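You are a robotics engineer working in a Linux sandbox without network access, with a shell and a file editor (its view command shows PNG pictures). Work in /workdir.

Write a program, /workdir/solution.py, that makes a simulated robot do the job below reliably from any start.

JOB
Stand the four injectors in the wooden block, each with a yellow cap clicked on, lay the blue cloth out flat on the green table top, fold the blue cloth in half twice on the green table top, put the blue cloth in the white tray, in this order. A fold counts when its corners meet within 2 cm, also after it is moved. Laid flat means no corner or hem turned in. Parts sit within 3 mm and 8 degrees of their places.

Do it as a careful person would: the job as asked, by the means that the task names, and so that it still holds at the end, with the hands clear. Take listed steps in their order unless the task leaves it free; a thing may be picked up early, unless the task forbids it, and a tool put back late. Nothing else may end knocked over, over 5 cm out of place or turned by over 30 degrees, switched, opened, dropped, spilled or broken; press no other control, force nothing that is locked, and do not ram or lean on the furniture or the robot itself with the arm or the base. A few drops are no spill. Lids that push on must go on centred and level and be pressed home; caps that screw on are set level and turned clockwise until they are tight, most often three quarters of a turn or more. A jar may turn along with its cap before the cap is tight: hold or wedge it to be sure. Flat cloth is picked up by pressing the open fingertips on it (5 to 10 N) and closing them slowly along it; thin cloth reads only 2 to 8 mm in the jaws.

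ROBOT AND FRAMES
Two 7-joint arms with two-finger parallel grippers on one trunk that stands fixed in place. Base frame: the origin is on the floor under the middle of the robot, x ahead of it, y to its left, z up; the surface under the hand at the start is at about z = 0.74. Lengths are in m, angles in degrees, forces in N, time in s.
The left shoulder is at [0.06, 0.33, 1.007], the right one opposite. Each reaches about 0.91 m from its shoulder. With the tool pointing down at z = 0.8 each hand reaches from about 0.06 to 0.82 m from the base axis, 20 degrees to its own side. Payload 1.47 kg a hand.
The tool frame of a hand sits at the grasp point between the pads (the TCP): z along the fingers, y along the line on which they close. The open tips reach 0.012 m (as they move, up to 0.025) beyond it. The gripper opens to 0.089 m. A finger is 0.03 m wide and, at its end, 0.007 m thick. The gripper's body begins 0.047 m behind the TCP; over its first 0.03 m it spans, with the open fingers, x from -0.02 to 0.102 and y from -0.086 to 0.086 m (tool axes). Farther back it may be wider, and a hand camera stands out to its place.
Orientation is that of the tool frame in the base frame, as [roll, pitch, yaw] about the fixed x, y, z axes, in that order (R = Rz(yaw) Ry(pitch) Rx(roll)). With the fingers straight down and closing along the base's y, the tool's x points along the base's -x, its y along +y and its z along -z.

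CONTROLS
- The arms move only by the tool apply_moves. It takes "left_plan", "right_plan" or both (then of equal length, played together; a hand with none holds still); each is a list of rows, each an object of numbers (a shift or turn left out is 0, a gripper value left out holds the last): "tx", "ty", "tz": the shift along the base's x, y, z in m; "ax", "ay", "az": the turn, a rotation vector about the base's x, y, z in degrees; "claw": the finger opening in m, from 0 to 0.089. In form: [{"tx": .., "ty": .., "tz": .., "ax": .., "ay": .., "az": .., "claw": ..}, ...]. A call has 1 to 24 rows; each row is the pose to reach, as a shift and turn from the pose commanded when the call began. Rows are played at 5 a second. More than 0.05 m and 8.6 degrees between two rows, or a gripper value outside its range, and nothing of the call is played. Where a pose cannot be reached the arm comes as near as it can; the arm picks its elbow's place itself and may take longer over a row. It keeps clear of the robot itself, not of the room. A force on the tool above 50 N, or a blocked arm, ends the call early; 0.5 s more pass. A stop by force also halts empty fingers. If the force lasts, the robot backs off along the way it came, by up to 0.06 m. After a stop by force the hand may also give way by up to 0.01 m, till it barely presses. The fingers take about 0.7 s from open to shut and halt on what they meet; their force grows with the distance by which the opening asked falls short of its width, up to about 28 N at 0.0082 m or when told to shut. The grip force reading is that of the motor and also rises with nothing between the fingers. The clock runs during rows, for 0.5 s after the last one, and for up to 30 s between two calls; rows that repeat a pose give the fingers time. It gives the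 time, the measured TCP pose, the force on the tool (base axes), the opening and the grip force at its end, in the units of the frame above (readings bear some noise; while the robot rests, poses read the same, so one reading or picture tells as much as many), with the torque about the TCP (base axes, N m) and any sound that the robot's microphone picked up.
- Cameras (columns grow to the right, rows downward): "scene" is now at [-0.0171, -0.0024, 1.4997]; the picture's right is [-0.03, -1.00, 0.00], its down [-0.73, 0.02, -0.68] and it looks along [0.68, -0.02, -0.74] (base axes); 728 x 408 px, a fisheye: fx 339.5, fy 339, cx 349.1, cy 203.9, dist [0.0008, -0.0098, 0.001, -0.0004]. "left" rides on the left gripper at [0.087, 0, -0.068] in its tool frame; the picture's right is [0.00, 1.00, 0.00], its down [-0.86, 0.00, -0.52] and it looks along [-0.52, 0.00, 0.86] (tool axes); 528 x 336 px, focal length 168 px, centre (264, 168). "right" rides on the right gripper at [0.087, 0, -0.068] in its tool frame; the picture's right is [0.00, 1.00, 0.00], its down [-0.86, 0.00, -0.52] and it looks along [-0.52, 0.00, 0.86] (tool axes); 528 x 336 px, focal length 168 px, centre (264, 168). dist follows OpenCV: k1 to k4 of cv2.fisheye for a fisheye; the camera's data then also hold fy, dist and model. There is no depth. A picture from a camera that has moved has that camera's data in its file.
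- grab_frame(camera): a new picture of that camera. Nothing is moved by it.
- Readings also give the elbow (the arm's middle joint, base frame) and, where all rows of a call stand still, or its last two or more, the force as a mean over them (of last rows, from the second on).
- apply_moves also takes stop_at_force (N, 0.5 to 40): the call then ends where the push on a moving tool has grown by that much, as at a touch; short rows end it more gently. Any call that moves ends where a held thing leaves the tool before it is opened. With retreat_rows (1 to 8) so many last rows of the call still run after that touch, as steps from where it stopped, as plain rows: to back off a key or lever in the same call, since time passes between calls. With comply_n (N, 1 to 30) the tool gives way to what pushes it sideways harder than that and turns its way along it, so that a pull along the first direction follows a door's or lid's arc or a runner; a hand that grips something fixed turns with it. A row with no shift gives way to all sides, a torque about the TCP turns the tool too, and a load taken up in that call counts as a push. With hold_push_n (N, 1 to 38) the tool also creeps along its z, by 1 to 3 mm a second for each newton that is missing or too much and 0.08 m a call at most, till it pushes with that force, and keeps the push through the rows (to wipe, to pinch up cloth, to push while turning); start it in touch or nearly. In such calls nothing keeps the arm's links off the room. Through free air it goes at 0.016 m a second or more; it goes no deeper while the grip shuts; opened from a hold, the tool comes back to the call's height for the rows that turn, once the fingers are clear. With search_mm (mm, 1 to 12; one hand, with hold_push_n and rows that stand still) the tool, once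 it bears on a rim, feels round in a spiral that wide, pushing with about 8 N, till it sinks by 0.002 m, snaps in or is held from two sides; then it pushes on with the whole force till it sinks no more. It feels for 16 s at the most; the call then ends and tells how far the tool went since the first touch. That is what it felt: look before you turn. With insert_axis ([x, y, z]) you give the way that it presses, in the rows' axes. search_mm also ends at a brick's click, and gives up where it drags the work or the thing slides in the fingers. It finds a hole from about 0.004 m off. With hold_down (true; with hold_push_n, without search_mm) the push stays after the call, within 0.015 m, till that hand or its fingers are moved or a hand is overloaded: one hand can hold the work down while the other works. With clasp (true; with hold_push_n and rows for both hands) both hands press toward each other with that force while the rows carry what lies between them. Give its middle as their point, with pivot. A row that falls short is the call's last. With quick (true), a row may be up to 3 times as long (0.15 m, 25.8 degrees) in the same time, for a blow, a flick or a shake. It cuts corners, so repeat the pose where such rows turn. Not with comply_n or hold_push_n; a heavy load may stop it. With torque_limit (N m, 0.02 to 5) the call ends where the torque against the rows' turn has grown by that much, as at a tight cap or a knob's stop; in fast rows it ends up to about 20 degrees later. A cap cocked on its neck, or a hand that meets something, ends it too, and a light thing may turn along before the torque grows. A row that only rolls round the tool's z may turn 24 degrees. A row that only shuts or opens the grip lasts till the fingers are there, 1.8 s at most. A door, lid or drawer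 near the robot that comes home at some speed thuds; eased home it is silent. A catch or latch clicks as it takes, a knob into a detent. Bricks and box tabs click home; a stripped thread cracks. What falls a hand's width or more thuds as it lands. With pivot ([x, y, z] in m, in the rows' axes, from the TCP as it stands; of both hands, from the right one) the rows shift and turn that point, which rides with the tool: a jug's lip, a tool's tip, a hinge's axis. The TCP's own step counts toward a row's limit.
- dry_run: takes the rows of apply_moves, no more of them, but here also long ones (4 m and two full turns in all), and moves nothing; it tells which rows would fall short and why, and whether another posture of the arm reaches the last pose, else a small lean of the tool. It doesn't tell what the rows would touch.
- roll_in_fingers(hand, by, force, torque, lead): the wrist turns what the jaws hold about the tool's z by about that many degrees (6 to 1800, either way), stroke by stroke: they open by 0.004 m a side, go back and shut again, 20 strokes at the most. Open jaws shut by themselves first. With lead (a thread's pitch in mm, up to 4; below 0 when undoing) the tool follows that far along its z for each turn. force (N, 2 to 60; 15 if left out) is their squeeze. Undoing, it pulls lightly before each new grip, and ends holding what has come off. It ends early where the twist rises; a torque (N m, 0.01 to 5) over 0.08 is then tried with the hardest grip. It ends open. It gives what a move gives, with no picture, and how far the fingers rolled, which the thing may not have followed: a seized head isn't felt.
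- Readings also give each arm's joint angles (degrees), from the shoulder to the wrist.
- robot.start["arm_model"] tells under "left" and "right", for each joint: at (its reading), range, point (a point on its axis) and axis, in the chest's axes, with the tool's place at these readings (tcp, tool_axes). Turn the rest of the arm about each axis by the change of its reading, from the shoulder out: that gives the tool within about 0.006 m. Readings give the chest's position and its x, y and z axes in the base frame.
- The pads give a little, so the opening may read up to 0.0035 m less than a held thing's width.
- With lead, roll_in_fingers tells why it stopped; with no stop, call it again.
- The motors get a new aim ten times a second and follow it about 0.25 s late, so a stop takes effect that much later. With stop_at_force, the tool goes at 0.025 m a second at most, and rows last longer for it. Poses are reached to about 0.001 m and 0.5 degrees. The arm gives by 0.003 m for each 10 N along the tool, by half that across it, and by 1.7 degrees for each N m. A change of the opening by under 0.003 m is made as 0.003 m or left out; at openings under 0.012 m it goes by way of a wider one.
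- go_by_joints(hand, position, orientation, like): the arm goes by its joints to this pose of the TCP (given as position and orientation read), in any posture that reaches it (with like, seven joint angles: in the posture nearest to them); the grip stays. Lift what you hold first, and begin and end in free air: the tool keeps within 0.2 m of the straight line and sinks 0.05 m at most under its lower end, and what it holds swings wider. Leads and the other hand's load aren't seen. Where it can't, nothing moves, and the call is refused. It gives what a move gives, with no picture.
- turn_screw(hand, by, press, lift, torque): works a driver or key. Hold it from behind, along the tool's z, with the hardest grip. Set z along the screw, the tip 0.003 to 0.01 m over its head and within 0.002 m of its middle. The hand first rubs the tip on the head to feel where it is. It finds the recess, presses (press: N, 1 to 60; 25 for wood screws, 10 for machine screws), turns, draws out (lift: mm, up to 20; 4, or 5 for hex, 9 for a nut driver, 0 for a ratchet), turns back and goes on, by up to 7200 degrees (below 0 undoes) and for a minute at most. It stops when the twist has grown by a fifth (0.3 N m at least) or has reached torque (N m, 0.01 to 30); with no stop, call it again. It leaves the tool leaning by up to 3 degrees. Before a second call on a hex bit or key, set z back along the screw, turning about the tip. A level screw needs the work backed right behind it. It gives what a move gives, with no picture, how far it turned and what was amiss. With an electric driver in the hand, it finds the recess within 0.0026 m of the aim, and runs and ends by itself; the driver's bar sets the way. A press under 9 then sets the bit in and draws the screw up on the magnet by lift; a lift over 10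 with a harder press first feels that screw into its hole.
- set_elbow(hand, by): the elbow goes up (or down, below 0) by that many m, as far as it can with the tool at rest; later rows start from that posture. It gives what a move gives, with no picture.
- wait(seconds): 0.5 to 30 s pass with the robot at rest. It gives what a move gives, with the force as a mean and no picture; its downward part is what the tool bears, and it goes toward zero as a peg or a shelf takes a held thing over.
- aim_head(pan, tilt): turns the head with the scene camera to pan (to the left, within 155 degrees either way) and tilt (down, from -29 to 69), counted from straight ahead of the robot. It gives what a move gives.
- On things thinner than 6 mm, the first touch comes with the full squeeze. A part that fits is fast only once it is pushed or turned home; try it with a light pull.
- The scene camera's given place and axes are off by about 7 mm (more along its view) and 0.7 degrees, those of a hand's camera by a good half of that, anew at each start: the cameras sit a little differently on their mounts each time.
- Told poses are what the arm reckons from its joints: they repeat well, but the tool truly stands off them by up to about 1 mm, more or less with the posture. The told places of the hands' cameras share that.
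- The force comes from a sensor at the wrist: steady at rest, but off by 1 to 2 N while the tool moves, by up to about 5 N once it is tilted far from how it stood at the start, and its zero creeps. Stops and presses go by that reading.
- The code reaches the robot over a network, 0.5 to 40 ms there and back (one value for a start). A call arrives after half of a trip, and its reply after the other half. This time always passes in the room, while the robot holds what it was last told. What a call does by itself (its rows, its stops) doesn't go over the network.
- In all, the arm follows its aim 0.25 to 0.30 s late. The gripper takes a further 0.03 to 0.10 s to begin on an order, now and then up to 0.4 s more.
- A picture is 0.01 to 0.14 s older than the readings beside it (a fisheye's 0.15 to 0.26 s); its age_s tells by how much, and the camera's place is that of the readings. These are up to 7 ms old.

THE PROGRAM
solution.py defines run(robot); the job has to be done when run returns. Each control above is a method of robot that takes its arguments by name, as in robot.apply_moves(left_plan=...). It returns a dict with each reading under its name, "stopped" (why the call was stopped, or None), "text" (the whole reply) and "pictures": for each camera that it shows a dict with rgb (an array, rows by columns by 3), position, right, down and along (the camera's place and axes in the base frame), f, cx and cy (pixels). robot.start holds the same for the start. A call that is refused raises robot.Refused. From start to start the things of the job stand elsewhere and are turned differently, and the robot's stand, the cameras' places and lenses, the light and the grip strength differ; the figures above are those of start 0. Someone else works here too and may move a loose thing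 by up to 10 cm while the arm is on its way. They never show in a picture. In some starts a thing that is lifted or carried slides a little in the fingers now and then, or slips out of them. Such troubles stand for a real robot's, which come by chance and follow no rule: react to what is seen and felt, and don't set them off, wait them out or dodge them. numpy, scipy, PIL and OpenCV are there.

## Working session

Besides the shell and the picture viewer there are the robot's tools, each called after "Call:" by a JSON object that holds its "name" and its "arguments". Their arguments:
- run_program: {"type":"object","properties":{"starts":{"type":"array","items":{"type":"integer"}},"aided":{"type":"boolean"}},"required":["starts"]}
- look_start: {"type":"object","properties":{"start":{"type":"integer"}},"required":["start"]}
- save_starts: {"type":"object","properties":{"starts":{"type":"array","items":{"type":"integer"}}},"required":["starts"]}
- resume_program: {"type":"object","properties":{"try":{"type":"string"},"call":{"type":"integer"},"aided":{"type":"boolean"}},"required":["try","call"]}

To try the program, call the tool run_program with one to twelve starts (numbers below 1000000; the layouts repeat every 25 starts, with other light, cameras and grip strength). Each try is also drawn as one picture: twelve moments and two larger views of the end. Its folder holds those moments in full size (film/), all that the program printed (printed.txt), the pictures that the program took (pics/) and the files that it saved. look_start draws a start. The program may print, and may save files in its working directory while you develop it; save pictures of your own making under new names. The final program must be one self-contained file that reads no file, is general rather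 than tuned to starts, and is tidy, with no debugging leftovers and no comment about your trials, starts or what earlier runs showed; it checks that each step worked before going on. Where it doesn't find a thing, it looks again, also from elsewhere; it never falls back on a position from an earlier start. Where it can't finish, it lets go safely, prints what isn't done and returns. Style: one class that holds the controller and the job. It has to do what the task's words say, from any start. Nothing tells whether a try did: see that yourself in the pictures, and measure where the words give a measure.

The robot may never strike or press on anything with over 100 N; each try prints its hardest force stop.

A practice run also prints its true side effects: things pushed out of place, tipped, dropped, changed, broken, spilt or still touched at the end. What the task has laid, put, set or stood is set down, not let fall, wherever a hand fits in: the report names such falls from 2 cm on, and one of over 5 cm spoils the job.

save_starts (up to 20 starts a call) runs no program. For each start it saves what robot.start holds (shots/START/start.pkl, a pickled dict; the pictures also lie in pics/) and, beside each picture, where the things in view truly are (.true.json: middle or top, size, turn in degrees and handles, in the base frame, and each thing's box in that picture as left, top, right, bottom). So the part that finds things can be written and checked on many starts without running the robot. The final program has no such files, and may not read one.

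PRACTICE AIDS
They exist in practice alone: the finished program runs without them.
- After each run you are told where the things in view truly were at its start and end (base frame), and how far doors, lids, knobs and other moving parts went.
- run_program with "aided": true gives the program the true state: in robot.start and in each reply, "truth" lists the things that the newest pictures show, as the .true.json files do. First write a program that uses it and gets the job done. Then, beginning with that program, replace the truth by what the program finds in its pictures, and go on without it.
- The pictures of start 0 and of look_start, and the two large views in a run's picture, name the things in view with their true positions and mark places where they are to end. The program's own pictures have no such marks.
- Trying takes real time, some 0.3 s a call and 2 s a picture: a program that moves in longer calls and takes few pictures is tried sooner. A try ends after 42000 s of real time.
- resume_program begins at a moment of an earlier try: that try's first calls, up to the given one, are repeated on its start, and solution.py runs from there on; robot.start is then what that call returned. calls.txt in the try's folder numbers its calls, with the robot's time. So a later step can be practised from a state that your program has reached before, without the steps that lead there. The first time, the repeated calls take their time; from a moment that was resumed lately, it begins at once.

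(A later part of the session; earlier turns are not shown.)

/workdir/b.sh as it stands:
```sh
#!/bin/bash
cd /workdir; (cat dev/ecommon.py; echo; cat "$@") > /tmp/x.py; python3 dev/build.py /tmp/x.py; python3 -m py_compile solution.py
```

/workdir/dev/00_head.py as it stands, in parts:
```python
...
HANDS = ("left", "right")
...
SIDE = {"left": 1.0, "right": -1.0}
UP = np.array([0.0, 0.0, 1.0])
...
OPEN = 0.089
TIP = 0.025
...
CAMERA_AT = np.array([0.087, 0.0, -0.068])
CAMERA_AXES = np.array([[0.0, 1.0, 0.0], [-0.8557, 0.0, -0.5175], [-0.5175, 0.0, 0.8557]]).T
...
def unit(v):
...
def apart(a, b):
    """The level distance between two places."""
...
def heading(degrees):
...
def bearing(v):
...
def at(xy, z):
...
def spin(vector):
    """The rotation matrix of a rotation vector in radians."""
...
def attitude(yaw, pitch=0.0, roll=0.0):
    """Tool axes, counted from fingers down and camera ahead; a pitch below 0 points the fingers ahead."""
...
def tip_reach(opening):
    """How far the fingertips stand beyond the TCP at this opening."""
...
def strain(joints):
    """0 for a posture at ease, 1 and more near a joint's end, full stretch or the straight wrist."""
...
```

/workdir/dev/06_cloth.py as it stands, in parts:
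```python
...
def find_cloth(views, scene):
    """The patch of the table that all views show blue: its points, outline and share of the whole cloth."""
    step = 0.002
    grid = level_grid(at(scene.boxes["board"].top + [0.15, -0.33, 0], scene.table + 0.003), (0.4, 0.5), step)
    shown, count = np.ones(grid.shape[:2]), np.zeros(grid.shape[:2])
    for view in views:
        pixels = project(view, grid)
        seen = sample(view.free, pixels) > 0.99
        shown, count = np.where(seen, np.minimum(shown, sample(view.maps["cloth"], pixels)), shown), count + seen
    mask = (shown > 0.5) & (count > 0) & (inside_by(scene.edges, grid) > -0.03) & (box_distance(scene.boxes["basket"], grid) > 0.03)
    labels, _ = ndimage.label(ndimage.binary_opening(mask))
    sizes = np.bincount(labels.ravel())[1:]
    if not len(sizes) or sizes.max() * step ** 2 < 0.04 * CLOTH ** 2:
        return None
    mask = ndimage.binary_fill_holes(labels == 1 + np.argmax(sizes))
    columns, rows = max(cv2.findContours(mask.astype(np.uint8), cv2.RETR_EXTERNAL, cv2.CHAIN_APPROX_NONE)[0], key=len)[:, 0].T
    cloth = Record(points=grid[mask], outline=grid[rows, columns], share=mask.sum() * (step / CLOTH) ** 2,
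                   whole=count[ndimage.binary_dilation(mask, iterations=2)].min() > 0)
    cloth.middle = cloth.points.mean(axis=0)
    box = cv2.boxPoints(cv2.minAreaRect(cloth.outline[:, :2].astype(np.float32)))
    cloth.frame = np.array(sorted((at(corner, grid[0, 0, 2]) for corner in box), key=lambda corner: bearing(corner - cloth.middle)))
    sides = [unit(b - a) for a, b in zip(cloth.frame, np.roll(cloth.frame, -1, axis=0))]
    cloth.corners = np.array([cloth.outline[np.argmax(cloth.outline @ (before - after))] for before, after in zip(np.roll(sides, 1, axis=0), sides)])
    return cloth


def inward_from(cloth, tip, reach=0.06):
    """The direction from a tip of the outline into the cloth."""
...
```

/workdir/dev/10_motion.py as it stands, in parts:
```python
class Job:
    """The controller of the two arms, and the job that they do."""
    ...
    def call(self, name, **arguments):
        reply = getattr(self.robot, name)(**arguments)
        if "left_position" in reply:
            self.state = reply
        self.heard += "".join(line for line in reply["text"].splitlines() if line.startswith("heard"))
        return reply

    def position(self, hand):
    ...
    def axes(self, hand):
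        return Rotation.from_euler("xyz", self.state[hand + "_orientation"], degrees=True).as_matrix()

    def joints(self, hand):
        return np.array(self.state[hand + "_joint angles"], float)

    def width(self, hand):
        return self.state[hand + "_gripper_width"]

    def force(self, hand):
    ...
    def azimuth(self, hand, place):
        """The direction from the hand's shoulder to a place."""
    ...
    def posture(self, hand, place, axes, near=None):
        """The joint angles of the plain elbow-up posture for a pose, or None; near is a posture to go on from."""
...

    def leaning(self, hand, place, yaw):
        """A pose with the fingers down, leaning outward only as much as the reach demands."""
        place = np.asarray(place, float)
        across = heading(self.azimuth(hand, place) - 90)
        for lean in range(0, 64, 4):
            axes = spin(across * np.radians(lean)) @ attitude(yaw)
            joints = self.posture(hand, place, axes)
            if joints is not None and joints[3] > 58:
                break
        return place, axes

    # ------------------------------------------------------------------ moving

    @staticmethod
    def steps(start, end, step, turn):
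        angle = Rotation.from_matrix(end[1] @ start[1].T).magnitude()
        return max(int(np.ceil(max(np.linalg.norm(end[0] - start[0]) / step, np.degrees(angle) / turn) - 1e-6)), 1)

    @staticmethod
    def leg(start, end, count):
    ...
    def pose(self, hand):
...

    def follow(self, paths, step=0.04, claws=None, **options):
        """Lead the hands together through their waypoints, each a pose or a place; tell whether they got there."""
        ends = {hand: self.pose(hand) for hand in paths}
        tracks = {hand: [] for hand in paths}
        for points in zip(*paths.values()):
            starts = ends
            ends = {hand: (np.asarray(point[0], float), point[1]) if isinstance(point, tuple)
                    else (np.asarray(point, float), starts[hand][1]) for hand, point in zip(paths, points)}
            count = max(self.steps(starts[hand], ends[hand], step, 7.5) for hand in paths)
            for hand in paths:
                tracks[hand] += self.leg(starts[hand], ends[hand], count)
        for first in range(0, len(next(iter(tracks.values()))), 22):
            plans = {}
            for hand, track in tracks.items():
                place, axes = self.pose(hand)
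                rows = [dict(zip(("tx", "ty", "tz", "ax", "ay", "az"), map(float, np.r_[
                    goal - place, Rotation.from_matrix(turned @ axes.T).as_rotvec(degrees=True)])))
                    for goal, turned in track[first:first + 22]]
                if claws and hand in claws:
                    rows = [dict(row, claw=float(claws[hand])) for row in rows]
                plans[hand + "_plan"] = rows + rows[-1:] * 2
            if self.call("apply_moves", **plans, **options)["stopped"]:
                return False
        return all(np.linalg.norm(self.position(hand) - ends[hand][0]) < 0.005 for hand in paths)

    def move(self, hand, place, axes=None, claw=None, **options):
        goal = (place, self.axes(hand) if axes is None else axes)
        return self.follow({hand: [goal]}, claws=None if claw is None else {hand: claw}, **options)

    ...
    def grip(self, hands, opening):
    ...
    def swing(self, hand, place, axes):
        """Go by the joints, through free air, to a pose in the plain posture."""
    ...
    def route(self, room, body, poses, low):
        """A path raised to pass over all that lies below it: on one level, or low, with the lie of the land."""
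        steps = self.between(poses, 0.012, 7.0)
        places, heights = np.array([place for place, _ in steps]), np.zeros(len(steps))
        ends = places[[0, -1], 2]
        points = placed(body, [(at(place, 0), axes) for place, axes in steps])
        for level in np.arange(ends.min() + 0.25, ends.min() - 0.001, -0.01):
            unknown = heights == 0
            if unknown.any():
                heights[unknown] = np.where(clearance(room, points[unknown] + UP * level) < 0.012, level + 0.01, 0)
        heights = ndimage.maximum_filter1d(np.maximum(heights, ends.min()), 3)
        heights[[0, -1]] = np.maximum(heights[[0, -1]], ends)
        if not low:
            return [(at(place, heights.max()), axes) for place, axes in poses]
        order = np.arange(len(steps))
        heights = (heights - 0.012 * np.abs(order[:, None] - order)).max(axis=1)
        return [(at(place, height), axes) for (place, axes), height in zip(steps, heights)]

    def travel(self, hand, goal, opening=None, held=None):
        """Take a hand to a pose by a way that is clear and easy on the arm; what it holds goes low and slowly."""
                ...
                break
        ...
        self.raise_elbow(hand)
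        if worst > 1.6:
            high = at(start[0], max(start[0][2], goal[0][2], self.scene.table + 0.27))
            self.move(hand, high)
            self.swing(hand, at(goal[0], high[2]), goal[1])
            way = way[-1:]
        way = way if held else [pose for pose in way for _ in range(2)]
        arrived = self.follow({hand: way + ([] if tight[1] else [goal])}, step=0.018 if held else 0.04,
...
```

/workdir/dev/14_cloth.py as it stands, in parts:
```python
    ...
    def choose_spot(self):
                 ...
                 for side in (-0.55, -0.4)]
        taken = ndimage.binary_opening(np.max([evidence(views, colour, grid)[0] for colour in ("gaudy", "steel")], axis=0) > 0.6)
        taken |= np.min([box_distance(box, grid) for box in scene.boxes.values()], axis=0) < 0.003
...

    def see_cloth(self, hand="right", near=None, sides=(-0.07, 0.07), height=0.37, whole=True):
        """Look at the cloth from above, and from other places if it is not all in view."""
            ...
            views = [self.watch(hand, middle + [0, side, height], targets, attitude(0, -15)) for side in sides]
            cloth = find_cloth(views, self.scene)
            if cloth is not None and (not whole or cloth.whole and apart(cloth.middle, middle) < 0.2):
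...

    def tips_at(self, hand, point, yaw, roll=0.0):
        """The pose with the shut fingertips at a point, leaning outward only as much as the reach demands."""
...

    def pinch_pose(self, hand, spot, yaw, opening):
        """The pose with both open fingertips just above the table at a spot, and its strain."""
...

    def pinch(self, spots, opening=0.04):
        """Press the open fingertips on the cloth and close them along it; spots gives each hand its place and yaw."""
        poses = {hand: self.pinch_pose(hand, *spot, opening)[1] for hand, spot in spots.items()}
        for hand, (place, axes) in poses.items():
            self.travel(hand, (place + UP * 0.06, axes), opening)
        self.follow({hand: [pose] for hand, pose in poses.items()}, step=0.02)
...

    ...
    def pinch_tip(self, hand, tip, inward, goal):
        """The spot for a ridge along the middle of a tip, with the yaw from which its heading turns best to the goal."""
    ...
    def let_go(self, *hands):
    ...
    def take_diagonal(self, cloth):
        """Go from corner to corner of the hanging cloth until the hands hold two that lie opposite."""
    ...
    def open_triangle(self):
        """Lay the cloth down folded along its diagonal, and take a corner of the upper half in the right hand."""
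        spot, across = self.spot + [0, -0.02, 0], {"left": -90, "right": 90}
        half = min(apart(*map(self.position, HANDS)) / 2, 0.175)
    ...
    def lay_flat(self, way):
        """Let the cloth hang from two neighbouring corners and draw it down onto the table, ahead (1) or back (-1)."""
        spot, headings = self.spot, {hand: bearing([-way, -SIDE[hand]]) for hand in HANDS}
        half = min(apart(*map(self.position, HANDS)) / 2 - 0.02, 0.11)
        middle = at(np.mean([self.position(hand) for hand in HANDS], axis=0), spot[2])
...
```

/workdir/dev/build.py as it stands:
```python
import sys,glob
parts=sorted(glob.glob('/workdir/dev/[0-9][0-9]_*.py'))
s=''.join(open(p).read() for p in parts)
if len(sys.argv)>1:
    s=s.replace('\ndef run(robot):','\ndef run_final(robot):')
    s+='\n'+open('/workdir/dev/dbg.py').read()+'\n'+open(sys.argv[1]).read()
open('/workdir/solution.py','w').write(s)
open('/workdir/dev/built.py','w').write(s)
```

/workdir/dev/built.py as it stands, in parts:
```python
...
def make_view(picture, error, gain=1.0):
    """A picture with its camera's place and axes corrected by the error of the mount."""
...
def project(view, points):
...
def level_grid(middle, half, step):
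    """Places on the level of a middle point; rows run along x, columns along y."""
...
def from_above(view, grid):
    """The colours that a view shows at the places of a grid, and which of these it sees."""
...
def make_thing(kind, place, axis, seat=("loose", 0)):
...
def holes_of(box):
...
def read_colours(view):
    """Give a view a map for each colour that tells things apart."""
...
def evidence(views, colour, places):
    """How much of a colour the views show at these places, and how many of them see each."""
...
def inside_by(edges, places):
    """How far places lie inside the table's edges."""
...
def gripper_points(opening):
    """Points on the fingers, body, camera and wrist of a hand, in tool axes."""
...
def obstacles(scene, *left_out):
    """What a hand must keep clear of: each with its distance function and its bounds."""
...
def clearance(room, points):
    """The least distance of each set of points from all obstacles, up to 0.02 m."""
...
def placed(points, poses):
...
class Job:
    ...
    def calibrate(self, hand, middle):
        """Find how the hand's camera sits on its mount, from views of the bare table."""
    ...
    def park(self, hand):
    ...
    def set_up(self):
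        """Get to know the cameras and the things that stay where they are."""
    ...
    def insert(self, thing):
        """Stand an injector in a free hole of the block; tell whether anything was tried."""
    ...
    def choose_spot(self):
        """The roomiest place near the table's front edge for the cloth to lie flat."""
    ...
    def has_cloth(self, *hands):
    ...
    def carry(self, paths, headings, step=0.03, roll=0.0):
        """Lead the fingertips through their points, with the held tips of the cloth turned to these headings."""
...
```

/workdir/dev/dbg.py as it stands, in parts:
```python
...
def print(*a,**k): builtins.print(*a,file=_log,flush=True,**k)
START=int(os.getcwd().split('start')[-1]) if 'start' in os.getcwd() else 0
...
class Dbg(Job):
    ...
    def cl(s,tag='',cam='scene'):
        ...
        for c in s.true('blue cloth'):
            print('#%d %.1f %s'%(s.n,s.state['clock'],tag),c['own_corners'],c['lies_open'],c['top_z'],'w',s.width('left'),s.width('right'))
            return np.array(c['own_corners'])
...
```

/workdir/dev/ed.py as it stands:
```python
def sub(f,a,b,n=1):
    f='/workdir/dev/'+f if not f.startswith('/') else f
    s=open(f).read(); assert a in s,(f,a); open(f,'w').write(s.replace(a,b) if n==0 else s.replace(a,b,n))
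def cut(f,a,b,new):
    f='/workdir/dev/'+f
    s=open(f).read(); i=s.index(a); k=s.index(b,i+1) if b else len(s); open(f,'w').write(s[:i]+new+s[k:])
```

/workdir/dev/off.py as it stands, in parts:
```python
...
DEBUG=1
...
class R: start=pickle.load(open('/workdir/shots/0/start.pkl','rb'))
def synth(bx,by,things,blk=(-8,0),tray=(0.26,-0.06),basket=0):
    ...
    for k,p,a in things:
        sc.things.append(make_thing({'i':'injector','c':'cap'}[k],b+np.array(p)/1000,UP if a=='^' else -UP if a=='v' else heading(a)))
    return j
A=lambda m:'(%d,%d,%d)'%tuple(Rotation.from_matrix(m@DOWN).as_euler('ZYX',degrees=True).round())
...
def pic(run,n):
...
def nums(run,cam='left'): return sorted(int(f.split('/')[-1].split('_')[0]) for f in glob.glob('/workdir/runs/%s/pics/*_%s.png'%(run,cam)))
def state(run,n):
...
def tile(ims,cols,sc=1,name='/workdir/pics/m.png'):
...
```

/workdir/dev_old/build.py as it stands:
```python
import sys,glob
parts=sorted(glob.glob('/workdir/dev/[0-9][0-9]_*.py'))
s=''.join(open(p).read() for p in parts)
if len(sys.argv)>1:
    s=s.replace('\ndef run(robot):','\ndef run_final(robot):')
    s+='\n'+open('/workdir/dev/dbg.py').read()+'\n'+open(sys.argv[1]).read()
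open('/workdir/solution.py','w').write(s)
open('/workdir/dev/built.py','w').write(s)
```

```bash
cd /workdir && for s in 1 5 6 13 4; do echo == $s; (cd runs/030_start$s; stat -c '%y %n' solution.py c0*.png pics/0[0-9]*_*.png log.txt film.png 2>/dev/null | sort | awk '{print substr($2,1,8),$4}' | awk 'NR%4==1 || /c0|log|film/' | tr '\n' ' '); echo; done; nproc; tail -30 runs/030_start6/log.txt | head -14 | cut -c1-200
```

```text
== 1
00:00:00 film.png 00:00:00 pics/007_left.png 00:00:00 pics/022_right.png 00:00:00 pics/041_left.png 00:00:00 pics/055_left.png 00:00:00 pics/073_right.png 03:41:41 solution.py 03:43:11 c0068.png 03:45:37 c0080.png 03:45:45 log.txt 
== 5
00:00:00 film.png 00:00:00 pics/007_left.png 00:00:00 pics/022_right.png 00:00:00 pics/041_left.png 00:00:00 pics/055_left.png 00:00:00 pics/073_right.png 00:00:00 pics/088_right.png 03:43:19 c0074.png 03:45:27 c0086.png 03:45:33 log.txt 
== 6
00:00:00 film.png 00:00:00 pics/007_left.png 00:00:00 pics/022_right.png 00:00:00 pics/043_left.png 00:00:00 pics/057_left.png 00:00:00 pics/075_right.png 03:41:41 solution.py 03:43:14 c0070.png 03:44:49 c0096.png 03:47:06 c0110.png 03:49:38 log.txt 
== 13
00:00:00 film.png 00:00:00 pics/007_left.png 00:00:00 pics/022_right.png 03:41:40 solution.py 03:42:21 log.txt 
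== 4
00:00:00 film.png 00:00:00 pics/007_left.png 03:42:10 log.txt 
2
    ok=j.take_diagonal(c); print('diag',ok)
  File "solution.py", line 1657, in take_diagonal
    if not self.trail(hand):
           ~~~~~~~~~~^^^^^^
  File "solution.py", line 1635, in trail
    return self.carry({hand: [at(here, lane[2] + 0.36), lane + [0, -side * 0.2, 0.46], lane + [0, -side * 0.2, 0.41],
           ~~~~~~~~~~^^^^^^^^^^^^^^^^^^^^^^^^^^^^^^^^^^^^^^^^^^^^^^^^^^^^^^^^^^^^^^^^^^^^^^^^^^^^^^^^^^^^^^^^^^^^^^^^
                              lane + [0, -side * 0.05, 0.27], lane + [0, side * 0.21, 0.04]]}, {hand: -side * 90}, 0.04)
                              ^^^^^^^^^^^^^^^^^^^^^^^^^^^^^^^^^^^^^^^^^^^^^^^^^^^^^^^^^^^^^^^^^^^^^^^^^^^^^^^^^^^^^^^^^^
  File "solution.py", line 1609, in carry
    self.follow({hand: [self.tips_at(hand, point, headings[hand] + self.facing[hand], roll) for point in path]
    ~~~~~~~~~~~^^^^^^^^^^^^^^^^^^^^^^^^^^^^^^^^^^^^^^^^^^^^^^^^^^^^^^^^^^^^^^^^^^^^^^^^^^^^^^^^^^^^^^^^^^^^^^^
                 for hand, path in paths.items()}, step=step)
                 ^^^^^^^^^^^^^^^^^^^^^^^^^^^^^^^^^^^^^^^^^^^^
```

```bash
cd /workdir && grep -v '^ *File\|\^\^' runs/030_start6/log.txt | head -14 | cut -c1-170; cat > /tmp/r.py <<'E'
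exec(open('/workdir/dev/off.py').read())
ims=[]
for run,n in (('030_start1',68),('030_start5',74)):
    j=state(run,n); N=nums(run,'right'); print(N,j.scene.edges)
    V=[read_colours(make_view(pic(run,k),j.mounts['right'],j.gains['right'])) for k in N[8:10]]
    board=j.scene.boxes['board']; grid=level_grid(at(board.top + [0.1, -0.4, 0], 0.748), (0.3, 0.4), 0.002)
    ims+=[from_above(V[0],grid)[0][::-1,::-1],np.dstack([evidence(V,'gaudy',grid)[0],evidence(V,'steel',grid)[0],0*grid[...,0]])[::-1,::-1]*255]
ims+=[cv2.imread('runs/030_start6/c%04d.png'%n)[...,::-1] for n in (96,110)]
tile(ims,3,0.9)
E
python3 /tmp/r.py
```

```text
cal right [-0.0018  0.002  -0.0085  0.0008  0.0012 -0.0001] 7.013569727756078e-05
cal left [-0.0008 -0.0019  0.0008 -0.009   0.0051  0.0025] 6.397350213772857e-05
  #57 TEXT left hand out of reach, approached as far as the arm can: row 1
spot [ 0.02  -0.54  -0.012] -0.0050000000000000044
  #65 TEXT right hand out of reach, approached as far as the arm can: row 1
#70 113s CLOTH 0.302 (-146,-170) (52,-104) (-24,-18) (-164,-36) | 0.29 0.795 (54,-106,5) (-5,-163,1) (-105,-128,1) (-164,-32,1)
  #73 TEXT right hand out of reach, approached as far as the arm can: row 1
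  #77 pinch {'right': (array([ 0.263, -0.33 ,  0.793]), -46, 0.0023)}
  #79 STOP apply_moves stopped in row 18 (right hand): the held thing left the tool; the commanded pose is now the measured one
diag False
tri False
lay False
  #90 TEXT right hand out of reach, approached as far as the arm can: row 1
  #94 TEXT right hand out of reach, approached as far as the arm can: row 1
[0, 9, 15, 18, 22, 26, 29, 33, 73, 77, 81, 84] [[-1.     0.    -0.314]
 [ 0.    -1.     0.524]]
[0, 9, 15, 18, 22, 26, 29, 33, 73, 77, 81, 84, 88, 91] [[-1.     0.    -0.314]
 [ 0.    -1.     0.52 ]]
```

View /workdir/pics/m.png

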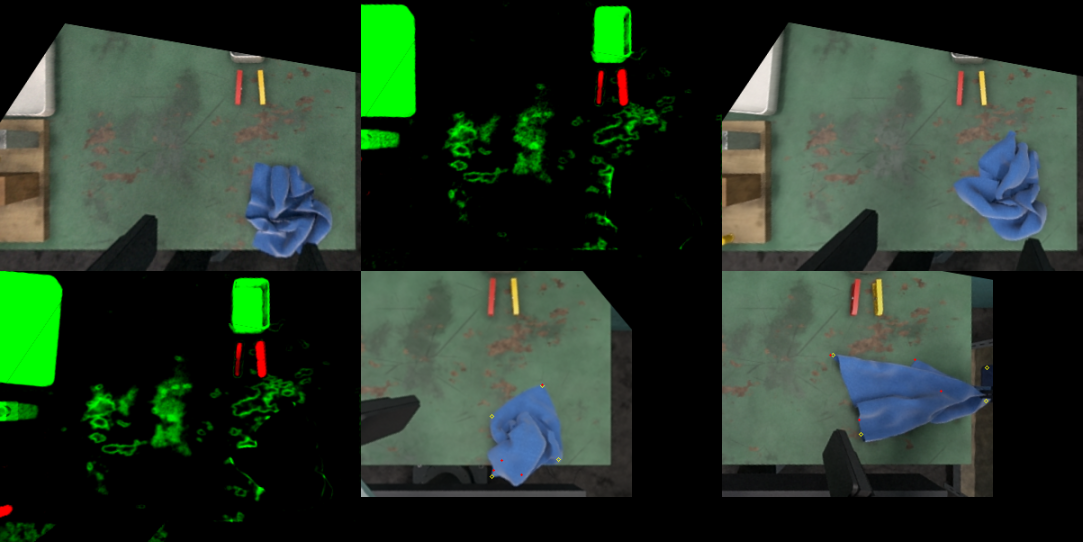

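```bash
cd /workdir && python3 - <<'E'
import sys; sys.path.insert(0,'/workdir/dev')
from ed import *
sub('14_cloth.py','''ndimage.binary_opening(np.max([evidence(views, colour, grid)[0] for colour in ("gaudy", "steel")], axis=0) > 0.6)''','''ndimage.binary_dilation(evidence(views, "gaudy", grid)[0] > 0.45) & (inside_by(scene.edges, grid) > 0.02)''')
sub('06_cloth.py','inside_by(scene.edges, grid) > -0.03','inside_by(scene.edges, grid) > -0.015')
cut('10_motion.py','    def follow(','    def move(','''    def follow(self, paths, step=0.04, claws=None, **options):
        """Lead the hands together through their waypoints, each a pose or a place; tell whether they got there."""
        while True:
            ends, tracks = {hand: self.pose(hand) for hand in paths}, {hand: [] for hand in paths}
            for points in zip(*paths.values()):
                starts = ends
                ends = {hand: (np.asarray(point[0], float), point[1]) if isinstance(point, tuple)
                        else (np.asarray(point, float), starts[hand][1]) for hand, point in zip(paths, points)}
                count = max(self.steps(starts[hand], ends[hand], step, 7.5) for hand in paths)
                for hand in paths:
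                    tracks[hand] += self.leg(starts[hand], ends[hand], count)
            plans = {}
            for hand, track in tracks.items():
                place, axes = self.pose(hand)
                rows = [dict(zip(("tx", "ty", "tz", "ax", "ay", "az"), map(float, np.r_[
                    goal - place, Rotation.from_matrix(turned @ axes.T).as_rotvec(degrees=True)]))) for goal, turned in track[:22]]
                if claws and hand in claws:
                    rows = [dict(row, claw=float(claws[hand])) for row in rows]
                plans[hand + "_plan"] = rows + rows[-1:] * (2 if len(track) <= 22 else 0)
            if self.call("apply_moves", **plans, **options)["stopped"]:
                return False
            missed = max(np.linalg.norm(self.position(hand) - track[:22][-1][0]) for hand, track in tracks.items())
            paths = {hand: track[22:] for hand, track in tracks.items()}
            if missed > 0.04 or not any(paths.values()):
                return missed < 0.005

''')
sub('10_motion.py','''        heights[[0, -1]] = np.maximum(heights[[0, -1]], ends)
        if not low:
            return [(at(place, heights.max()), axes) for place, axes in poses]
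''','''        if not low:
            return [(at(place, max(place[2], heights.max())), axes) for place, axes in poses]
        heights[[0, -1]] = np.maximum(heights[[0, -1]], ends)
''')
sub('10_motion.py','''        if worst > 1.6:
            high = at(start[0], max(start[0][2], goal[0][2], self.scene.table + 0.27))
            self.move(hand, high)
            self.swing(hand, at(goal[0], high[2]), goal[1])
            way = way[-1:]
''','''        high = max(goal[0][2], self.scene.table + 0.24)
        if worst > 0.2 + max(1.4, *(strain(self.posture(hand, *end)) for end in (start, goal))):
            self.move(hand, *self.leaning(hand, at(start[0], max(start[0][2], high)), start[1]))
            self.swing(hand, *self.leaning(hand, at(goal[0], high), goal[1]))
            way = way[-1:]
''')
cut('10_motion.py','    def leaning(','    # ------------------------------------------------------------------ moving','''    def leaning(self, hand, place, axes, beyond=0.0):
        """The pose with the TCP, or a point beyond it, at a place, leaning outward only as much as the reach demands."""
        across = heading(self.azimuth(hand, place) - 90)
        for lean in range(0, 76, 4):
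            turned = spin(across * np.radians(lean)) @ axes
            joints = self.posture(hand, place - beyond * turned[:, 2], turned)
            if joints is not None and joints[3] > 58:
                break
        return place - beyond * turned[:, 2], turned

''')
cut('14_cloth.py','    def tips_at(','    def pinch_pose(','')
sub('14_cloth.py','self.tips_at(hand, point, headings[hand] + self.facing[hand], roll)','self.leaning(hand, point, attitude(headings[hand] + self.facing[hand], 0, roll), TIP)')
E
grep -n "leaning" dev/[0-9]*.py | cut -c1-140
cat > dev/fake.py <<'E'
# kinematic stand-in: exec after off.py
class Refused(Exception): pass
class Fake:
    Refused=Refused
    def __init__(s):
        s.start=R.start; s.j=Job(R); s.q={h:s.j.joints(h) for h in HANDS}; s.p={h:s.j.pose(h) for h in HANDS}; s.w={h:OPEN for h in HANDS}; s.t=0; s.n=0; s.scene=None; s.tag=''; s.rep={}
        for h in HANDS: s.q[h]=s.j.posture(h,*s.p[h])
    def note(s,k,v,big=True):
        d=s.rep.setdefault(s.tag,{}); d[k]=(max if big else min)(d.get(k,v),v)
    def reply(s,stopped=None,**k):
        s.n+=1; o=dict(text='',stopped=stopped,clock=s.t,**k)
        for h in HANDS:
            o.update({h+'_position':s.p[h][0],h+'_orientation':Rotation.from_matrix(s.p[h][1]).as_euler('xyz',degrees=True),h+'_joint angles':s.q[h],h+'_gripper_width':max(s.w[h],0.0025),h+'_force':np.zeros(3)})
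        return o
    def check(s):
        B={h:placed(gripper_points(round(s.w[h],3)),[s.p[h]])[0] for h in HANDS}
        if np.linalg.norm(s.p['left'][0]-s.p['right'][0])<0.45:
            from scipy.spatial import cKDTree
            s.note('gap',cKDTree(B['left']).query(B['right'])[0].min(),False)
        for h in HANDS:
            q=s.q[h]; s.note('J4'+h[0],q[3]); s.note('J6'+h[0],q[5],False); s.note('J7'+h[0],abs(q[6])); s.note('J5'+h[0],abs(q[4]))
            if s.scene is not None and s.scene.boxes:
                room=obstacles(s.scene); room.floor=0.7; s.note('clr',clearance(room,B[h][None])[0],False)
    def apply_moves(s,left_plan=None,right_plan=None,**k):
        P={h:p for h,p in zip(HANDS,(left_plan,right_plan)) if p}; p0=dict(s.p); last={h:np.zeros(6) for h in P}
        for rows in zip(*P.values()):
            for h,r in zip(P,rows):
                v=np.array([r.get(x,0) for x in ('tx','ty','tz','ax','ay','az')],float)
                if np.linalg.norm((v-last[h])[:3])>0.05 or np.degrees((Rotation.from_rotvec(v[3:],degrees=True)*Rotation.from_rotvec(last[h][3:],degrees=True).inv()).magnitude())>8.6: raise Refused('step')
                last[h]=v; pose=(p0[h][0]+v[:3],spin(np.radians(v[3:]))@p0[h][1]); s.w[h]=r.get('claw',s.w[h])
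                q=s.j.posture(h,*pose,s.q[h])
                if q is None: print('   UNREACH',s.tag,h,pose[0],A(pose[1])); return s.reply('reach')
                s.q[h],s.p[h]=q,pose
            s.t+=0.2; s.note('t',s.t); s.check()
        s.t+=0.5; return s.reply()
    def go_by_joints(s,hand,position,like,orientation):
        print('   swing',s.tag,hand,np.round(position,2)); s.q[hand]=np.array(like); s.p[hand]=(np.array(position),Rotation.from_euler('xyz',orientation,degrees=True).as_matrix()); s.t+=3; return s.reply()
    def wait(s,seconds): s.t+=seconds; return s.reply()
    def set_elbow(s,**k): return s.reply()
    def grab_frame(s,camera):
        p,a=s.p[camera]; c=a@CAMERA_AXES
        return s.reply(pictures={camera:dict(rgb=np.zeros((336,528,3),np.uint8),position=p+a@CAMERA_AT,right=c[:,0],down=c[:,1],along=c[:,2],f=168,cx=264,cy=168)})
    def report(s):
        t=0
        for k,d in s.rep.items():
            bad=[ '%s=%.3g'%(n,v) for n,v in d.items() if (n[:2]=='J4' and v>160) or (n[:2]=='J6' and v<22) or (n[:2]=='J7' and v>170) or (n[:2]=='J5' and v>120) or (n=='gap' and v<0.035) or (n=='clr' and v<0.008)]
            print('  ',k,'%.0fs'%(d.get('t',t)-t),*bad); t=d.get('t',t)
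def shape(j,poly):
    """a cloth record from a polygon given relative to the spot"""
    poly=np.array(poly,float)+j.spot[:2]; P=lambda p:p
    v=Record(place=at(poly.mean(0),2.74),axes=np.array([[0,-1,0],[-1,0,0],[0,0,-1.]]).T,f=1000.,centre=np.array([500.,500]),free=np.ones((1000,1000),np.float32))
    m=np.zeros((1000,1000),np.float32); cv2.fillPoly(m,[project(v,np.c_[poly,np.full(len(poly),0.743)]).round().astype(np.int32)],1); v.maps={'cloth':m}
    c=find_cloth([v],j.scene); c.views=[v]; return c
def fakejob(bx,by,tray=(0.28,-0.06)):
    j=synth(bx,by,[],tray=tray); f=Fake(); j.robot=f; j.state=f.reply(); f.scene=j.scene
    j.scene.things=[make_thing('injector',h+UP*0.005,UP,('block',i)) for i,h in enumerate(holes_of(j.scene.boxes['block']))]
    j.spot=np.array([bx+0.012,by-0.36,0.74]); j.queue=[]
    def see(*a,**k):
        c=shape(j,j.queue.pop(0)); globals()['_fc']=c
        old=globals()['find_cloth']; globals()['find_cloth']=lambda *a:c
        try: return Job.see_cloth(j,*a,**k)
        finally: globals()['find_cloth']=old
    j.see_cloth=see; j.n=0
    return j,f
E
cat > /tmp/r.py <<'E'
exec(open('/workdir/dev/off.py').read()); exec(open('/workdir/dev/fake.py').read()); DEBUG=0
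mount_error=lambda *a:(np.zeros(6),0)
Job.tighten=lambda s,most: most-0.02
for bx,by in ((0.58,0.375),(0.58,0.225),(0.38,0.275),(0.43,0.425)):
    print('==',bx,by); j,f=fakejob(bx,by)
    for h in HANDS: j.swing(h, j.chest + [0.42, 0.05 + SIDE[h] * 0.29, 0.1], attitude(0, -30))
    f.tag='cal'; bare=np.array([bx+0.022,by-0.33,0.74]); j.park('left'); j.calibrate('right',bare); j.park('right'); j.calibrate('left',bare); j.park('left')
    f.tag='see'; j.queue=[[(-.14,-.35),(0.02,-.37),(0.07,-.25),(-.1,-.2)],[(0,-.22),(0.07,0.05),(0.04,.13),(-.08,0.08)],[(0,.2),(0.07,-0.05),(-0.01,-.22),(-.08,-0.08)],[(-.11,.19),(-.11,-.23),(0.1,-0.02)],[(-.155,-.155),(.155,-.155),(.155,.155),(-.155,.155)]]
    c=j.see_cloth(near=j.spot+[0,-0.25,0])
    f.tag='diag'; print(j.take_diagonal(c)); f.tag='tri'; j.open_triangle(); f.tag='lay'; j.lay_flat(1); j.let_go(*HANDS); f.tag='look'; j.park('left'); c=j.see_cloth()
    f.tag='relay'; way=-1;k=sorted(c.corners,key=lambda p:-way*p[0])[:2]; k=sorted(k,key=lambda p:-p[1]); sp={}
    for h,p in zip(HANDS,k): sp.update(j.pinch_tip(h,p,inward_from(c,p),bearing([-way,-SIDE[h]])))
    j.pinch(sp); j.lay_flat(way); j.let_go(*HANDS); print(j.facing)
    f.report()
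E
time python3 /tmp/r.py
```

```text
dev/10_motion.py:85:    def leaning(self, hand, place, axes, beyond=0.0):
dev/10_motion.py:86:        """The pose with the TCP, or a point beyond it, at a place, leaning outward only as much as the reach demands.""
dev/10_motion.py:203:            self.move(hand, *self.leaning(hand, at(start[0], max(start[0][2], high)), start[1]))
dev/10_motion.py:204:            self.swing(hand, *self.leaning(hand, at(goal[0], high), goal[1]))
dev/14_cloth.py:69:        self.follow({hand: [self.leaning(hand, point, attitude(headings[hand] + self.facing[hand], 0, roll), TIP) for poi
== 0.58 0.375
   swing  left [0.42 0.34 1.11]
   swing  right [ 0.42 -0.24  1.11]
True
{'right': 0, 'left': 0}
   cal 61s J6l=18.7 J6r=21.6
   see 6s
   diag 69s
   tri 23s
   lay 12s
   look 12s
   relay 27s gap=0.00246
== 0.58 0.225
   swing  left [0.42 0.34 1.11]
   swing  right [ 0.42 -0.24  1.11]
True
{'right': 0, 'left': 0}
   cal 67s J6r=16.9
   see 6s
   diag 70s J6l=13.4
   tri 23s
   lay 12s
   look 13s
   relay 28s gap=0.00391
== 0.38 0.275
   swing  left [0.42 0.34 1.11]
   swing  right [ 0.42 -0.24  1.11]
True
{'right': 0, 'left': 0}
   cal 67s J6l=19.2 J4r=162 J6r=14.6
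   see 8s J4r=162
   diag 72s J4r=160
   tri 23s J4r=178
   lay 12s
   look 12s
   relay 28s J4r=178 gap=0.00255
== 0.43 0.425
   swing  left [0.42 0.34 1.11]
   swing  right [ 0.42 -0.24  1.11]
True
{'right': 0, 'left': 0}
   cal 63s J4l=163 J6l=18.4 J6r=17.7
   see 6s
   diag 71s
   tri 23s J4l=165
   lay 12s J4l=164
   look 12s
   relay 27s gap=0.000831 J4l=167
real	0m12.940s
user	0m12.517s
sys	0m0.289s
```

```bash
cd /workdir && python3 - <<'E'
import sys; sys.path.insert(0,'/workdir/dev')
from ed import *
cut('10_motion.py','    def leaning(','    # ------------------------------------------------------------------ moving','''    def leaning(self, hand, place, axes, beyond=0.0):
        """The pose with the TCP, or a point beyond it, at a place, leaning out or in only as much as the reach demands."""
        across = heading(self.azimuth(hand, place) - 90)
        for lean in range(0, 76, 4) if apart(place, self.chest + self.models[hand].point[0]) > 0.4 else range(0, -30, -4):
            turned = spin(across * np.radians(lean)) @ axes
            joints = self.posture(hand, place - beyond * turned[:, 2], turned)
            if joints is not None and 58 < joints[3] < 164:
                break
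        return place - beyond * turned[:, 2], turned

''')
sub('14_cloth.py','half = min(apart(*map(self.position, HANDS)) / 2 - 0.02, 0.11)','half = min(apart(*map(self.position, HANDS)) / 2 - 0.015, 0.118)')
sub('14_cloth.py','spot, across = self.spot + [0, -0.02, 0],','spot, across = self.spot + [max(self.chest[0] + 0.43 - self.spot[0], 0), -0.02, 0],')
sub('fake.py',"s.note('gap',cKDTree(B['left']).query(B['right'])[0].min(),False)","g=cKDTree(B['left']).query(B['right'])[0].min(); s.note('gap',g,False)\n            if g<0.012 and VERB: print('   gap',s.tag,g,[(s.p[h][0],A(s.p[h][1])) for h in HANDS])")
sub('fake.py','class Refused','VERB=0\nclass Refused')
E
sed -i 's/; DEBUG=0/; DEBUG=0; VERB=1/' /tmp/r.py; python3 /tmp/r.py | grep -v swing | cut -c1-170 | head -50
```

```text
== 0.58 0.375
True
   gap relay 0.006359977239276949 [(array([0.437, 0.231, 0.9  ]), '(-34,0,0)'), (array([0.551, 0.092, 1.008]), '(-10,-30,0)')]
   gap relay 0.010888604348591794 [(array([0.444, 0.204, 0.877]), '(-38,0,0)'), (array([0.551, 0.092, 1.008]), '(-10,-30,0)')]
   gap relay 0.0024570976395968383 [(array([0.452, 0.177, 0.853]), '(-42,0,0)'), (array([0.551, 0.092, 1.008]), '(-10,-30,0)')]
   gap relay 0.007772816117398324 [(array([0.459, 0.149, 0.83 ]), '(-46,0,0)'), (array([0.551, 0.092, 1.008]), '(-10,-30,0)')]
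   gap relay 0.007772816117398324 [(array([0.459, 0.149, 0.83 ]), '(-46,0,0)'), (array([0.551, 0.092, 1.008]), '(-10,-30,0)')]
   gap relay 0.007772816117398324 [(array([0.459, 0.149, 0.83 ]), '(-46,0,0)'), (array([0.551, 0.092, 1.008]), '(-10,-30,0)')]
   gap relay 0.007772816117398324 [(array([0.459, 0.149, 0.83 ]), '(-46,0,0)'), (array([0.551, 0.092, 1.008]), '(-10,-30,0)')]
   gap relay 0.007772816117398324 [(array([0.459, 0.149, 0.83 ]), '(-46,0,0)'), (array([0.551, 0.092, 1.008]), '(-10,-30,0)')]
   gap relay 0.007772816117398324 [(array([0.459, 0.149, 0.83 ]), '(-46,0,0)'), (array([0.551, 0.092, 1.008]), '(-10,-30,0)')]
   gap relay 0.007772816117398324 [(array([0.459, 0.149, 0.83 ]), '(-46,0,0)'), (array([0.551, 0.092, 1.008]), '(-10,-30,0)')]
   gap relay 0.004519875371801569 [(array([0.459, 0.149, 0.83 ]), '(-46,0,0)'), (array([0.541, 0.069, 0.988]), '(-3,-27,-2)')]
   gap relay 0.0039058530414196376 [(array([0.459, 0.149, 0.83 ]), '(-46,0,0)'), (array([0.53 , 0.045, 0.968]), '(3,-24,-3)')]
{'right': 0, 'left': 0}
   cal 61s J6l=18.7 J6r=21.6
   see 6s
   diag 69s
   tri 23s
   lay 12s
   look 12s
   relay 27s gap=0.00246
== 0.58 0.225
True
   gap relay 0.006901162968522218 [(array([0.447, 0.064, 0.867]), '(-40,0,0)'), (array([ 0.551, -0.058,  1.008]), '(-10,-30,0)')]
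   gap relay 0.005825850102691573 [(array([0.453, 0.031, 0.848]), '(-43,0,0)'), (array([ 0.551, -0.058,  1.008]), '(-10,-30,0)')]
   gap relay 0.007772816117398487 [(array([ 0.459, -0.001,  0.83 ]), '(-46,0,0)'), (array([ 0.551, -0.058,  1.008]), '(-10,-30,0)')]
   gap relay 0.007772816117398487 [(array([ 0.459, -0.001,  0.83 ]), '(-46,0,0)'), (array([ 0.551, -0.058,  1.008]), '(-10,-30,0)')]
   gap relay 0.007772816117398487 [(array([ 0.459, -0.001,  0.83 ]), '(-46,0,0)'), (array([ 0.551, -0.058,  1.008]), '(-10,-30,0)')]
   gap relay 0.007772816117398487 [(array([ 0.459, -0.001,  0.83 ]), '(-46,0,0)'), (array([ 0.551, -0.058,  1.008]), '(-10,-30,0)')]
   gap relay 0.007772816117398487 [(array([ 0.459, -0.001,  0.83 ]), '(-46,0,0)'), (array([ 0.551, -0.058,  1.008]), '(-10,-30,0)')]
   gap relay 0.007772816117398487 [(array([ 0.459, -0.001,  0.83 ]), '(-46,0,0)'), (array([ 0.551, -0.058,  1.008]), '(-10,-30,0)')]
   gap relay 0.007772816117398487 [(array([ 0.459, -0.001,  0.83 ]), '(-46,0,0)'), (array([ 0.551, -0.058,  1.008]), '(-10,-30,0)')]
   gap relay 0.004520836888338851 [(array([ 0.459, -0.001,  0.83 ]), '(-46,0,0)'), (array([ 0.541, -0.081,  0.988]), '(-3,-27,-2)')]
   gap relay 0.003906625818147699 [(array([ 0.459, -0.001,  0.83 ]), '(-46,0,0)'), (array([ 0.53 , -0.105,  0.968]), '(3,-24,-3)')]
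{'right': 0, 'left': 0}
   cal 67s J6r=16.9
   see 6s
   diag 70s J6l=13.4
   tri 23s
   lay 12s
   look 13s
   relay 28s gap=0.00391
== 0.38 0.275
True
   gap relay 0.0033950485358105946 [(array([0.289, 0.15 , 0.969]), '(-35,0,0)'), (array([ 0.351, -0.008,  1.008]), '(-10,-30,0)')]
   gap relay 0.002547035579623477 [(array([0.279, 0.116, 0.956]), '(-39,0,0)'), (array([ 0.351, -0.008,  1.008]), '(-10,-30,0)')]
   gap relay 0.004104353596670703 [(array([0.269, 0.083, 0.943]), '(-43,0,0)'), (array([ 0.351, -0.008,  1.008]), '(-10,-30,0)')]
   gap relay 0.004736518185880438 [(array([0.259, 0.049, 0.93 ]), '(-46,0,0)'), (array([ 0.351, -0.008,  1.008]), '(-10,-30,0)')]
   gap relay 0.00473651818588044 [(array([0.259, 0.049, 0.93 ]), '(-46,0,0)'), (array([ 0.351, -0.008,  1.008]), '(-10,-30,0)')]
```

```bash
cd /workdir && python3 - <<'E'
import sys; sys.path.insert(0,'/workdir/dev')
from ed import *
sub('14_cloth.py','''        for hand, (place, axes) in poses.items():
            self.travel(hand, (place + UP * 0.06, axes), opening)''','''        for hand in sorted(poses, key=lambda hand: apart(self.position(hand), self.spot)):
            self.travel(hand, (poses[hand][0] + UP * 0.06, poses[hand][1]), opening)''')
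sub('14_cloth.py','sides=(-0.07, 0.07), height','sides=(0.06, -0.06), height')
E
python3 /tmp/r.py | grep -v swing | cut -c1-170 | grep '=\|UNR\|gap' | head -30; ./b.sh dev/e15.py
```

```text
== 0.58 0.375
   cal 61s J6l=18.7 J6r=21.6
== 0.58 0.225
   cal 67s J6r=16.9
   diag 70s J6l=13.4
== 0.38 0.275
   cal 67s J6l=19.2 J4r=162 J6r=14.6
   diag 71s J4r=160
   tri 23s J4r=163
   relay 27s J4r=163
== 0.43 0.425
   cal 63s J4l=163 J6l=18.4 J6r=17.7
   tri 23s J4l=161
   lay 12s J4l=161
   relay 26s J4l=163
```

```bash
cd /workdir && cat > dev/e15.py <<'E'
def relay(j,c,way):
    k=sorted(c.corners,key=lambda p:-way*p[0])[:2]; k=sorted(k,key=lambda p:-p[1]); sp={}
    for h,p in zip(HANDS,k): sp.update(j.pinch_tip(h,p,inward_from(c,p),bearing([-way,-SIDE[h]])))
    ok=j.pinch(sp) and j.lay_flat(way); print('relay',ok); j.let_go(*HANDS); j.park('left')
    return j.see_cloth()
def quad(c):
    k=sorted(c.corners,key=lambda p:p[0]); return sorted(k[:2],key=lambda p:-p[1])+sorted(k[2:],key=lambda p:-p[1])   # nl nr fl fr
def fold1(j,c,way,roll):
    nl,nr,fl,fr=quad(c); L,Rr=(nl+fl)/2,(nr+fr)/2; d=unit(Rr-L); j.facing={h:0 for h in HANDS}
    if not j.pinch({'left':(L+d*0.018,bearing(d)),'right':(Rr-d*0.018,bearing(d))}): return False
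    half=apart(*map(j.position,HANDS))/2; H={h:-90 for h in HANDS}; m=at((L+Rr)/2,0.74); s=j.spot
    j.follow({h:[j.position(h)+UP*0.07] for h in HANDS},step=0.02)
    j.carry({h:[s+[-way*0.1,SIDE[h]*half,0.19]] for h in HANDS},H,roll=roll)
    j.cl('hang1')
    ok=j.carry({h:[s+[way*x,SIDE[h]*(half+0.001),z] for x,z in ((-0.1,0.16),(-0.06,0.11),(0,0.065),(0.06,0.025),(0.1,0.008+roll/7000))] for h in HANDS},H,step=0.025,roll=roll)
    j.grip(HANDS,0.022); j.follow({h:[j.position(h)-j.axes(h)[:,2]*0.045,j.position(h)-j.axes(h)[:,2]*0.045+UP*0.06] for h in HANDS},step=0.02)
    return ok
def fold2(j,c,way):
    nl,nr,fl,fr=quad(c); N,F=(nl+nr)/2,(fl+fr)/2; d=unit(F-N); h='left'; j.facing={h:0}
    p,yaw=(N+d*0.055,bearing(d)) if way>0 else (F-d*0.055,bearing(d)-180)
    j.park('right')
    for off in (0,0.005,-0.005):
        ok=j.pinch({h:(p+[0,off,0],yaw)},0.07)
        if ok and j.width(h)<0.008: break
        j.let_go(h)
    j.follow({h:[j.position(h)+UP*0.15]},step=0.02); s=j.spot+[0.0,0,0]
    if way<0:
        for y in (-120,-60): j.carry({h:[s+[0,-0.05,0.19]]},{h:y})
    j.carry({h:[s+[0,-0.2,0.17]]},{h:0},roll=-55); j.cl('hang2')
    ok=j.carry({h:[s+[0,y,z] for y,z in ((-0.16,0.11),(-0.09,0.075),(-0.01,0.035),(0.03,0.015))]},{h:0},step=0.025,roll=-55)
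    j.kept=j.pose(h); j.cl('laid2')
    j.grip(h,0.022); j.follow({h:[j.position(h)+[0,0.04,0.02],j.position(h)+[0,0.04,0.1]]},step=0.02)
    return ok
def totray(j,c,var):
    h='left'; nl,nr,fl,fr=quad(c); d=unit(fl-nl); yaw=bearing(d); j.park('right'); p=nl+d*0.06; n=heading(yaw+90)
    p=p+n*max((q-p)@n for q in c.outline if abs((q-p)@d)<0.015)
    if var==0: ok=j.pinch({h:(p-n*0.022,yaw)},0.06)
    else:
        a=attitude(yaw,0,-50); op=0.04; low=lambda q:(at(q,0.7415)-a[:,2]*tip_reach(op)+a[:,1]*np.sign(a[2,1])*(op/2+0.007),a)
        j.travel(h,(low(p+n*0.015)[0]+UP*0.05,a),op); j.move(h,*low(p+n*0.015),step=0.015); j.move(h,*low(p-n*0.015),step=0.008); print(j.force(h)); j.cl('scoop','left'); j.grip(h,0); print('w',j.width(h)); ok=j.has_cloth(h)
    t=j.scene.boxes['tray']; T=at(t.top,0.74); ty=t.yaw; ax,ay=t.turn[:,0],t.turn[:,1]; here=at(j.position(h)+TIP*j.axes(h)[:,2],0.74)
    j.carry({h:[here+[0.0,0.02,0.035]]},{h:yaw},step=0.02,roll=-35); j.cl('lift')
    o=T-ax*0.025
    j.carry({h:[at([max(o[0]-0.05,here[0]),here[1]+0.06],0.785),o-ay*0.17+UP*0.055,o-ay*0.07+UP*0.06,o+ay*0.02+UP*0.04,o+ay*0.06+UP*0.018]},{h:ty},step=0.025,roll=-35); j.cl('intray')
    j.grip(h,0.022); j.follow({h:[j.position(h)-j.axes(h)[:,2]*0.045,j.position(h)-j.axes(h)[:,2]*0.045+UP*0.08]},step=0.02)
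    print('tray',t.top-j.spot,t.yaw); return j.see_cloth('left',T,(0,),0.25,False)
def run(robot):
    j=Dbg(robot); j.limit=600; t0=time.time()
    try:
        j.set_up(); j.scene.heaps=[]; j.park('left'); j.choose_spot()
        for j.tries in range(2):
            c=j.see_cloth(near=j.spot+[0,-0.25,0])
            ok=j.take_diagonal(c); print('diag',ok)
            ok=ok and j.open_triangle(); print('tri',ok)
            ok=ok and j.lay_flat(1); print('lay',ok)
            j.let_go(*HANDS); j.park('left')
            if ok: break
        c=j.see_cloth()
        if c.share<0.95: c=relay(j,c,-1)
        if c.share>0.9:
            way,roll=((1,0),(-1,45))[START%2]
            fold1(j,c,way,roll); j.park('left'); c=j.see_cloth()
            fold2(j,c,way); j.park('left'); c=j.see_cloth()
            totray(j,c,START//2%2)
        print('DONE',j.n,j.state['clock'],time.time()-t0)
    except Exception:
        import traceback; print(traceback.format_exc())
E
python3 - <<'E'
import sys; sys.path.insert(0,'/workdir/dev')
from ed import *
sub('dbg.py',"print('#%d %.1f %s'%(s.n,s.state['clock'],tag),c['own_corners'],c['lies_open'],c['top_z'],'w',s.width('left'),s.width('right'))","print('#%d %.0f %s'%(s.n,s.state['clock'],tag),*['(%s)'%','.join('%d'%round(x*1000) for x in k-s.spot) for k in c['own_corners']],'w',s.width('left'),s.width('right'))")
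E
cat > /tmp/r2.py <<'E'
exec(open('/workdir/dev/off.py').read()); exec(open('/workdir/dev/fake.py').read()); DEBUG=0; VERB=1
exec(open('/workdir/dev/e15.py').read()); Job.cl=lambda *a:0
Job.tighten=lambda s,most: most-0.02
rect=lambda a,b,c,d:[(a,c),(b,c),(b,d),(a,d)]
for bx,by,tr in ((0.58,0.375,(0.26,0)),(0.58,0.225,(0.29,-0.03)),(0.38,0.275,(0.28,-0.01)),(0.43,0.425,(0.29,-0.09))):
  for way,roll in ((1,0),(-1,45)):
    print('==',bx,by,way); j,f=fakejob(bx,by,tr)
    for h in HANDS: j.park(h)
    j.queue=[rect(-.155,.155,-.155,.155),rect(*sorted((-.035*way,.12*way)),-.155,.155),rect(-.055,.1,-.1,.055),rect(.1,.2,.1,.2)]
    c=j.see_cloth(); f.tag='f1'; fold1(j,c,way,roll); f.tag='look'; j.park('left'); c=j.see_cloth(); f.tag='f2'; fold2(j,c,way); f.tag='look2'; j.park('left'); c=j.see_cloth(); f.tag='tray'; totray(j,c,int(way<0))
    f.report()
E
python3 /tmp/r2.py | grep '=\|UNR\|gap\|swing\|Err' | cut -c1-150
```

```text
== 0.58 0.375 1
   tray 29s clr=-0.0107
== 0.58 0.375 -1
   f1 26s J6l=9.38 J5l=133 J6r=12 J7r=243 J5r=127
   look 19s J6l=18.4 J7r=432
   f2 37s J7r=396
   look2 12s J7r=432
   tray 26s clr=-0.0107 J7r=396
== 0.58 0.225 1
   tray 29s clr=-0.0109
== 0.58 0.225 -1
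   f1 26s J6r=-2 J7r=262 J5r=164
   look 18s J6r=6.9 J7r=423 J5r=149
   f2 37s J7r=366
   look2 12s J7r=423
   tray 25s clr=-0.0109 J7r=366
== 0.38 0.275 1
   f1 26s J4r=160
   tray 29s J6l=21.8 clr=-0.011
== 0.38 0.275 -1
   f1 26s J4l=162 J4r=180 J6r=5.18 J7r=225 J5r=126
   look 13s J4l=161 J4r=175
   tray 26s clr=-0.011
== 0.43 0.425 1
   tray 29s clr=-0.011
== 0.43 0.425 -1
   f1 26s J4l=170 J6l=7.07 J5l=133 J4r=164 J6r=21.7 J7r=244
   look 18s J4l=167 J4r=164 J7r=448
   f2 37s J7r=419
   look2 11s J7r=448
   tray 26s clr=-0.011 J7r=419
```

```bash
cd /workdir && sed -i 's/((1,0),(-1,45))/((1,0),(-1,22))/' dev/e15.py /tmp/r2.py && python3 /tmp/r2.py | grep '=\|UNR\|gap\|swing\|Err' | grep -v tray | cut -c1-150; ./b.sh dev/e15.py
```

```text
== 0.58 0.375 1
== 0.58 0.375 -1
   f1 25s J6l=7.38 J6r=9.49 J7r=171
   look 11s J6l=20.6
== 0.58 0.225 1
== 0.58 0.225 -1
   f1 26s J6l=18.5 J4r=161 J6r=-2.31 J7r=205
   look 11s J4r=161 J6r=8.87
== 0.38 0.275 1
   f1 26s J4r=160
== 0.38 0.275 -1
   f1 26s J4l=160 J6l=19 J4r=164 J6r=17.1
== 0.43 0.425 1
== 0.43 0.425 -1
   f1 26s J4l=166 J6l=4.99 J6r=15.6 J7r=197
```

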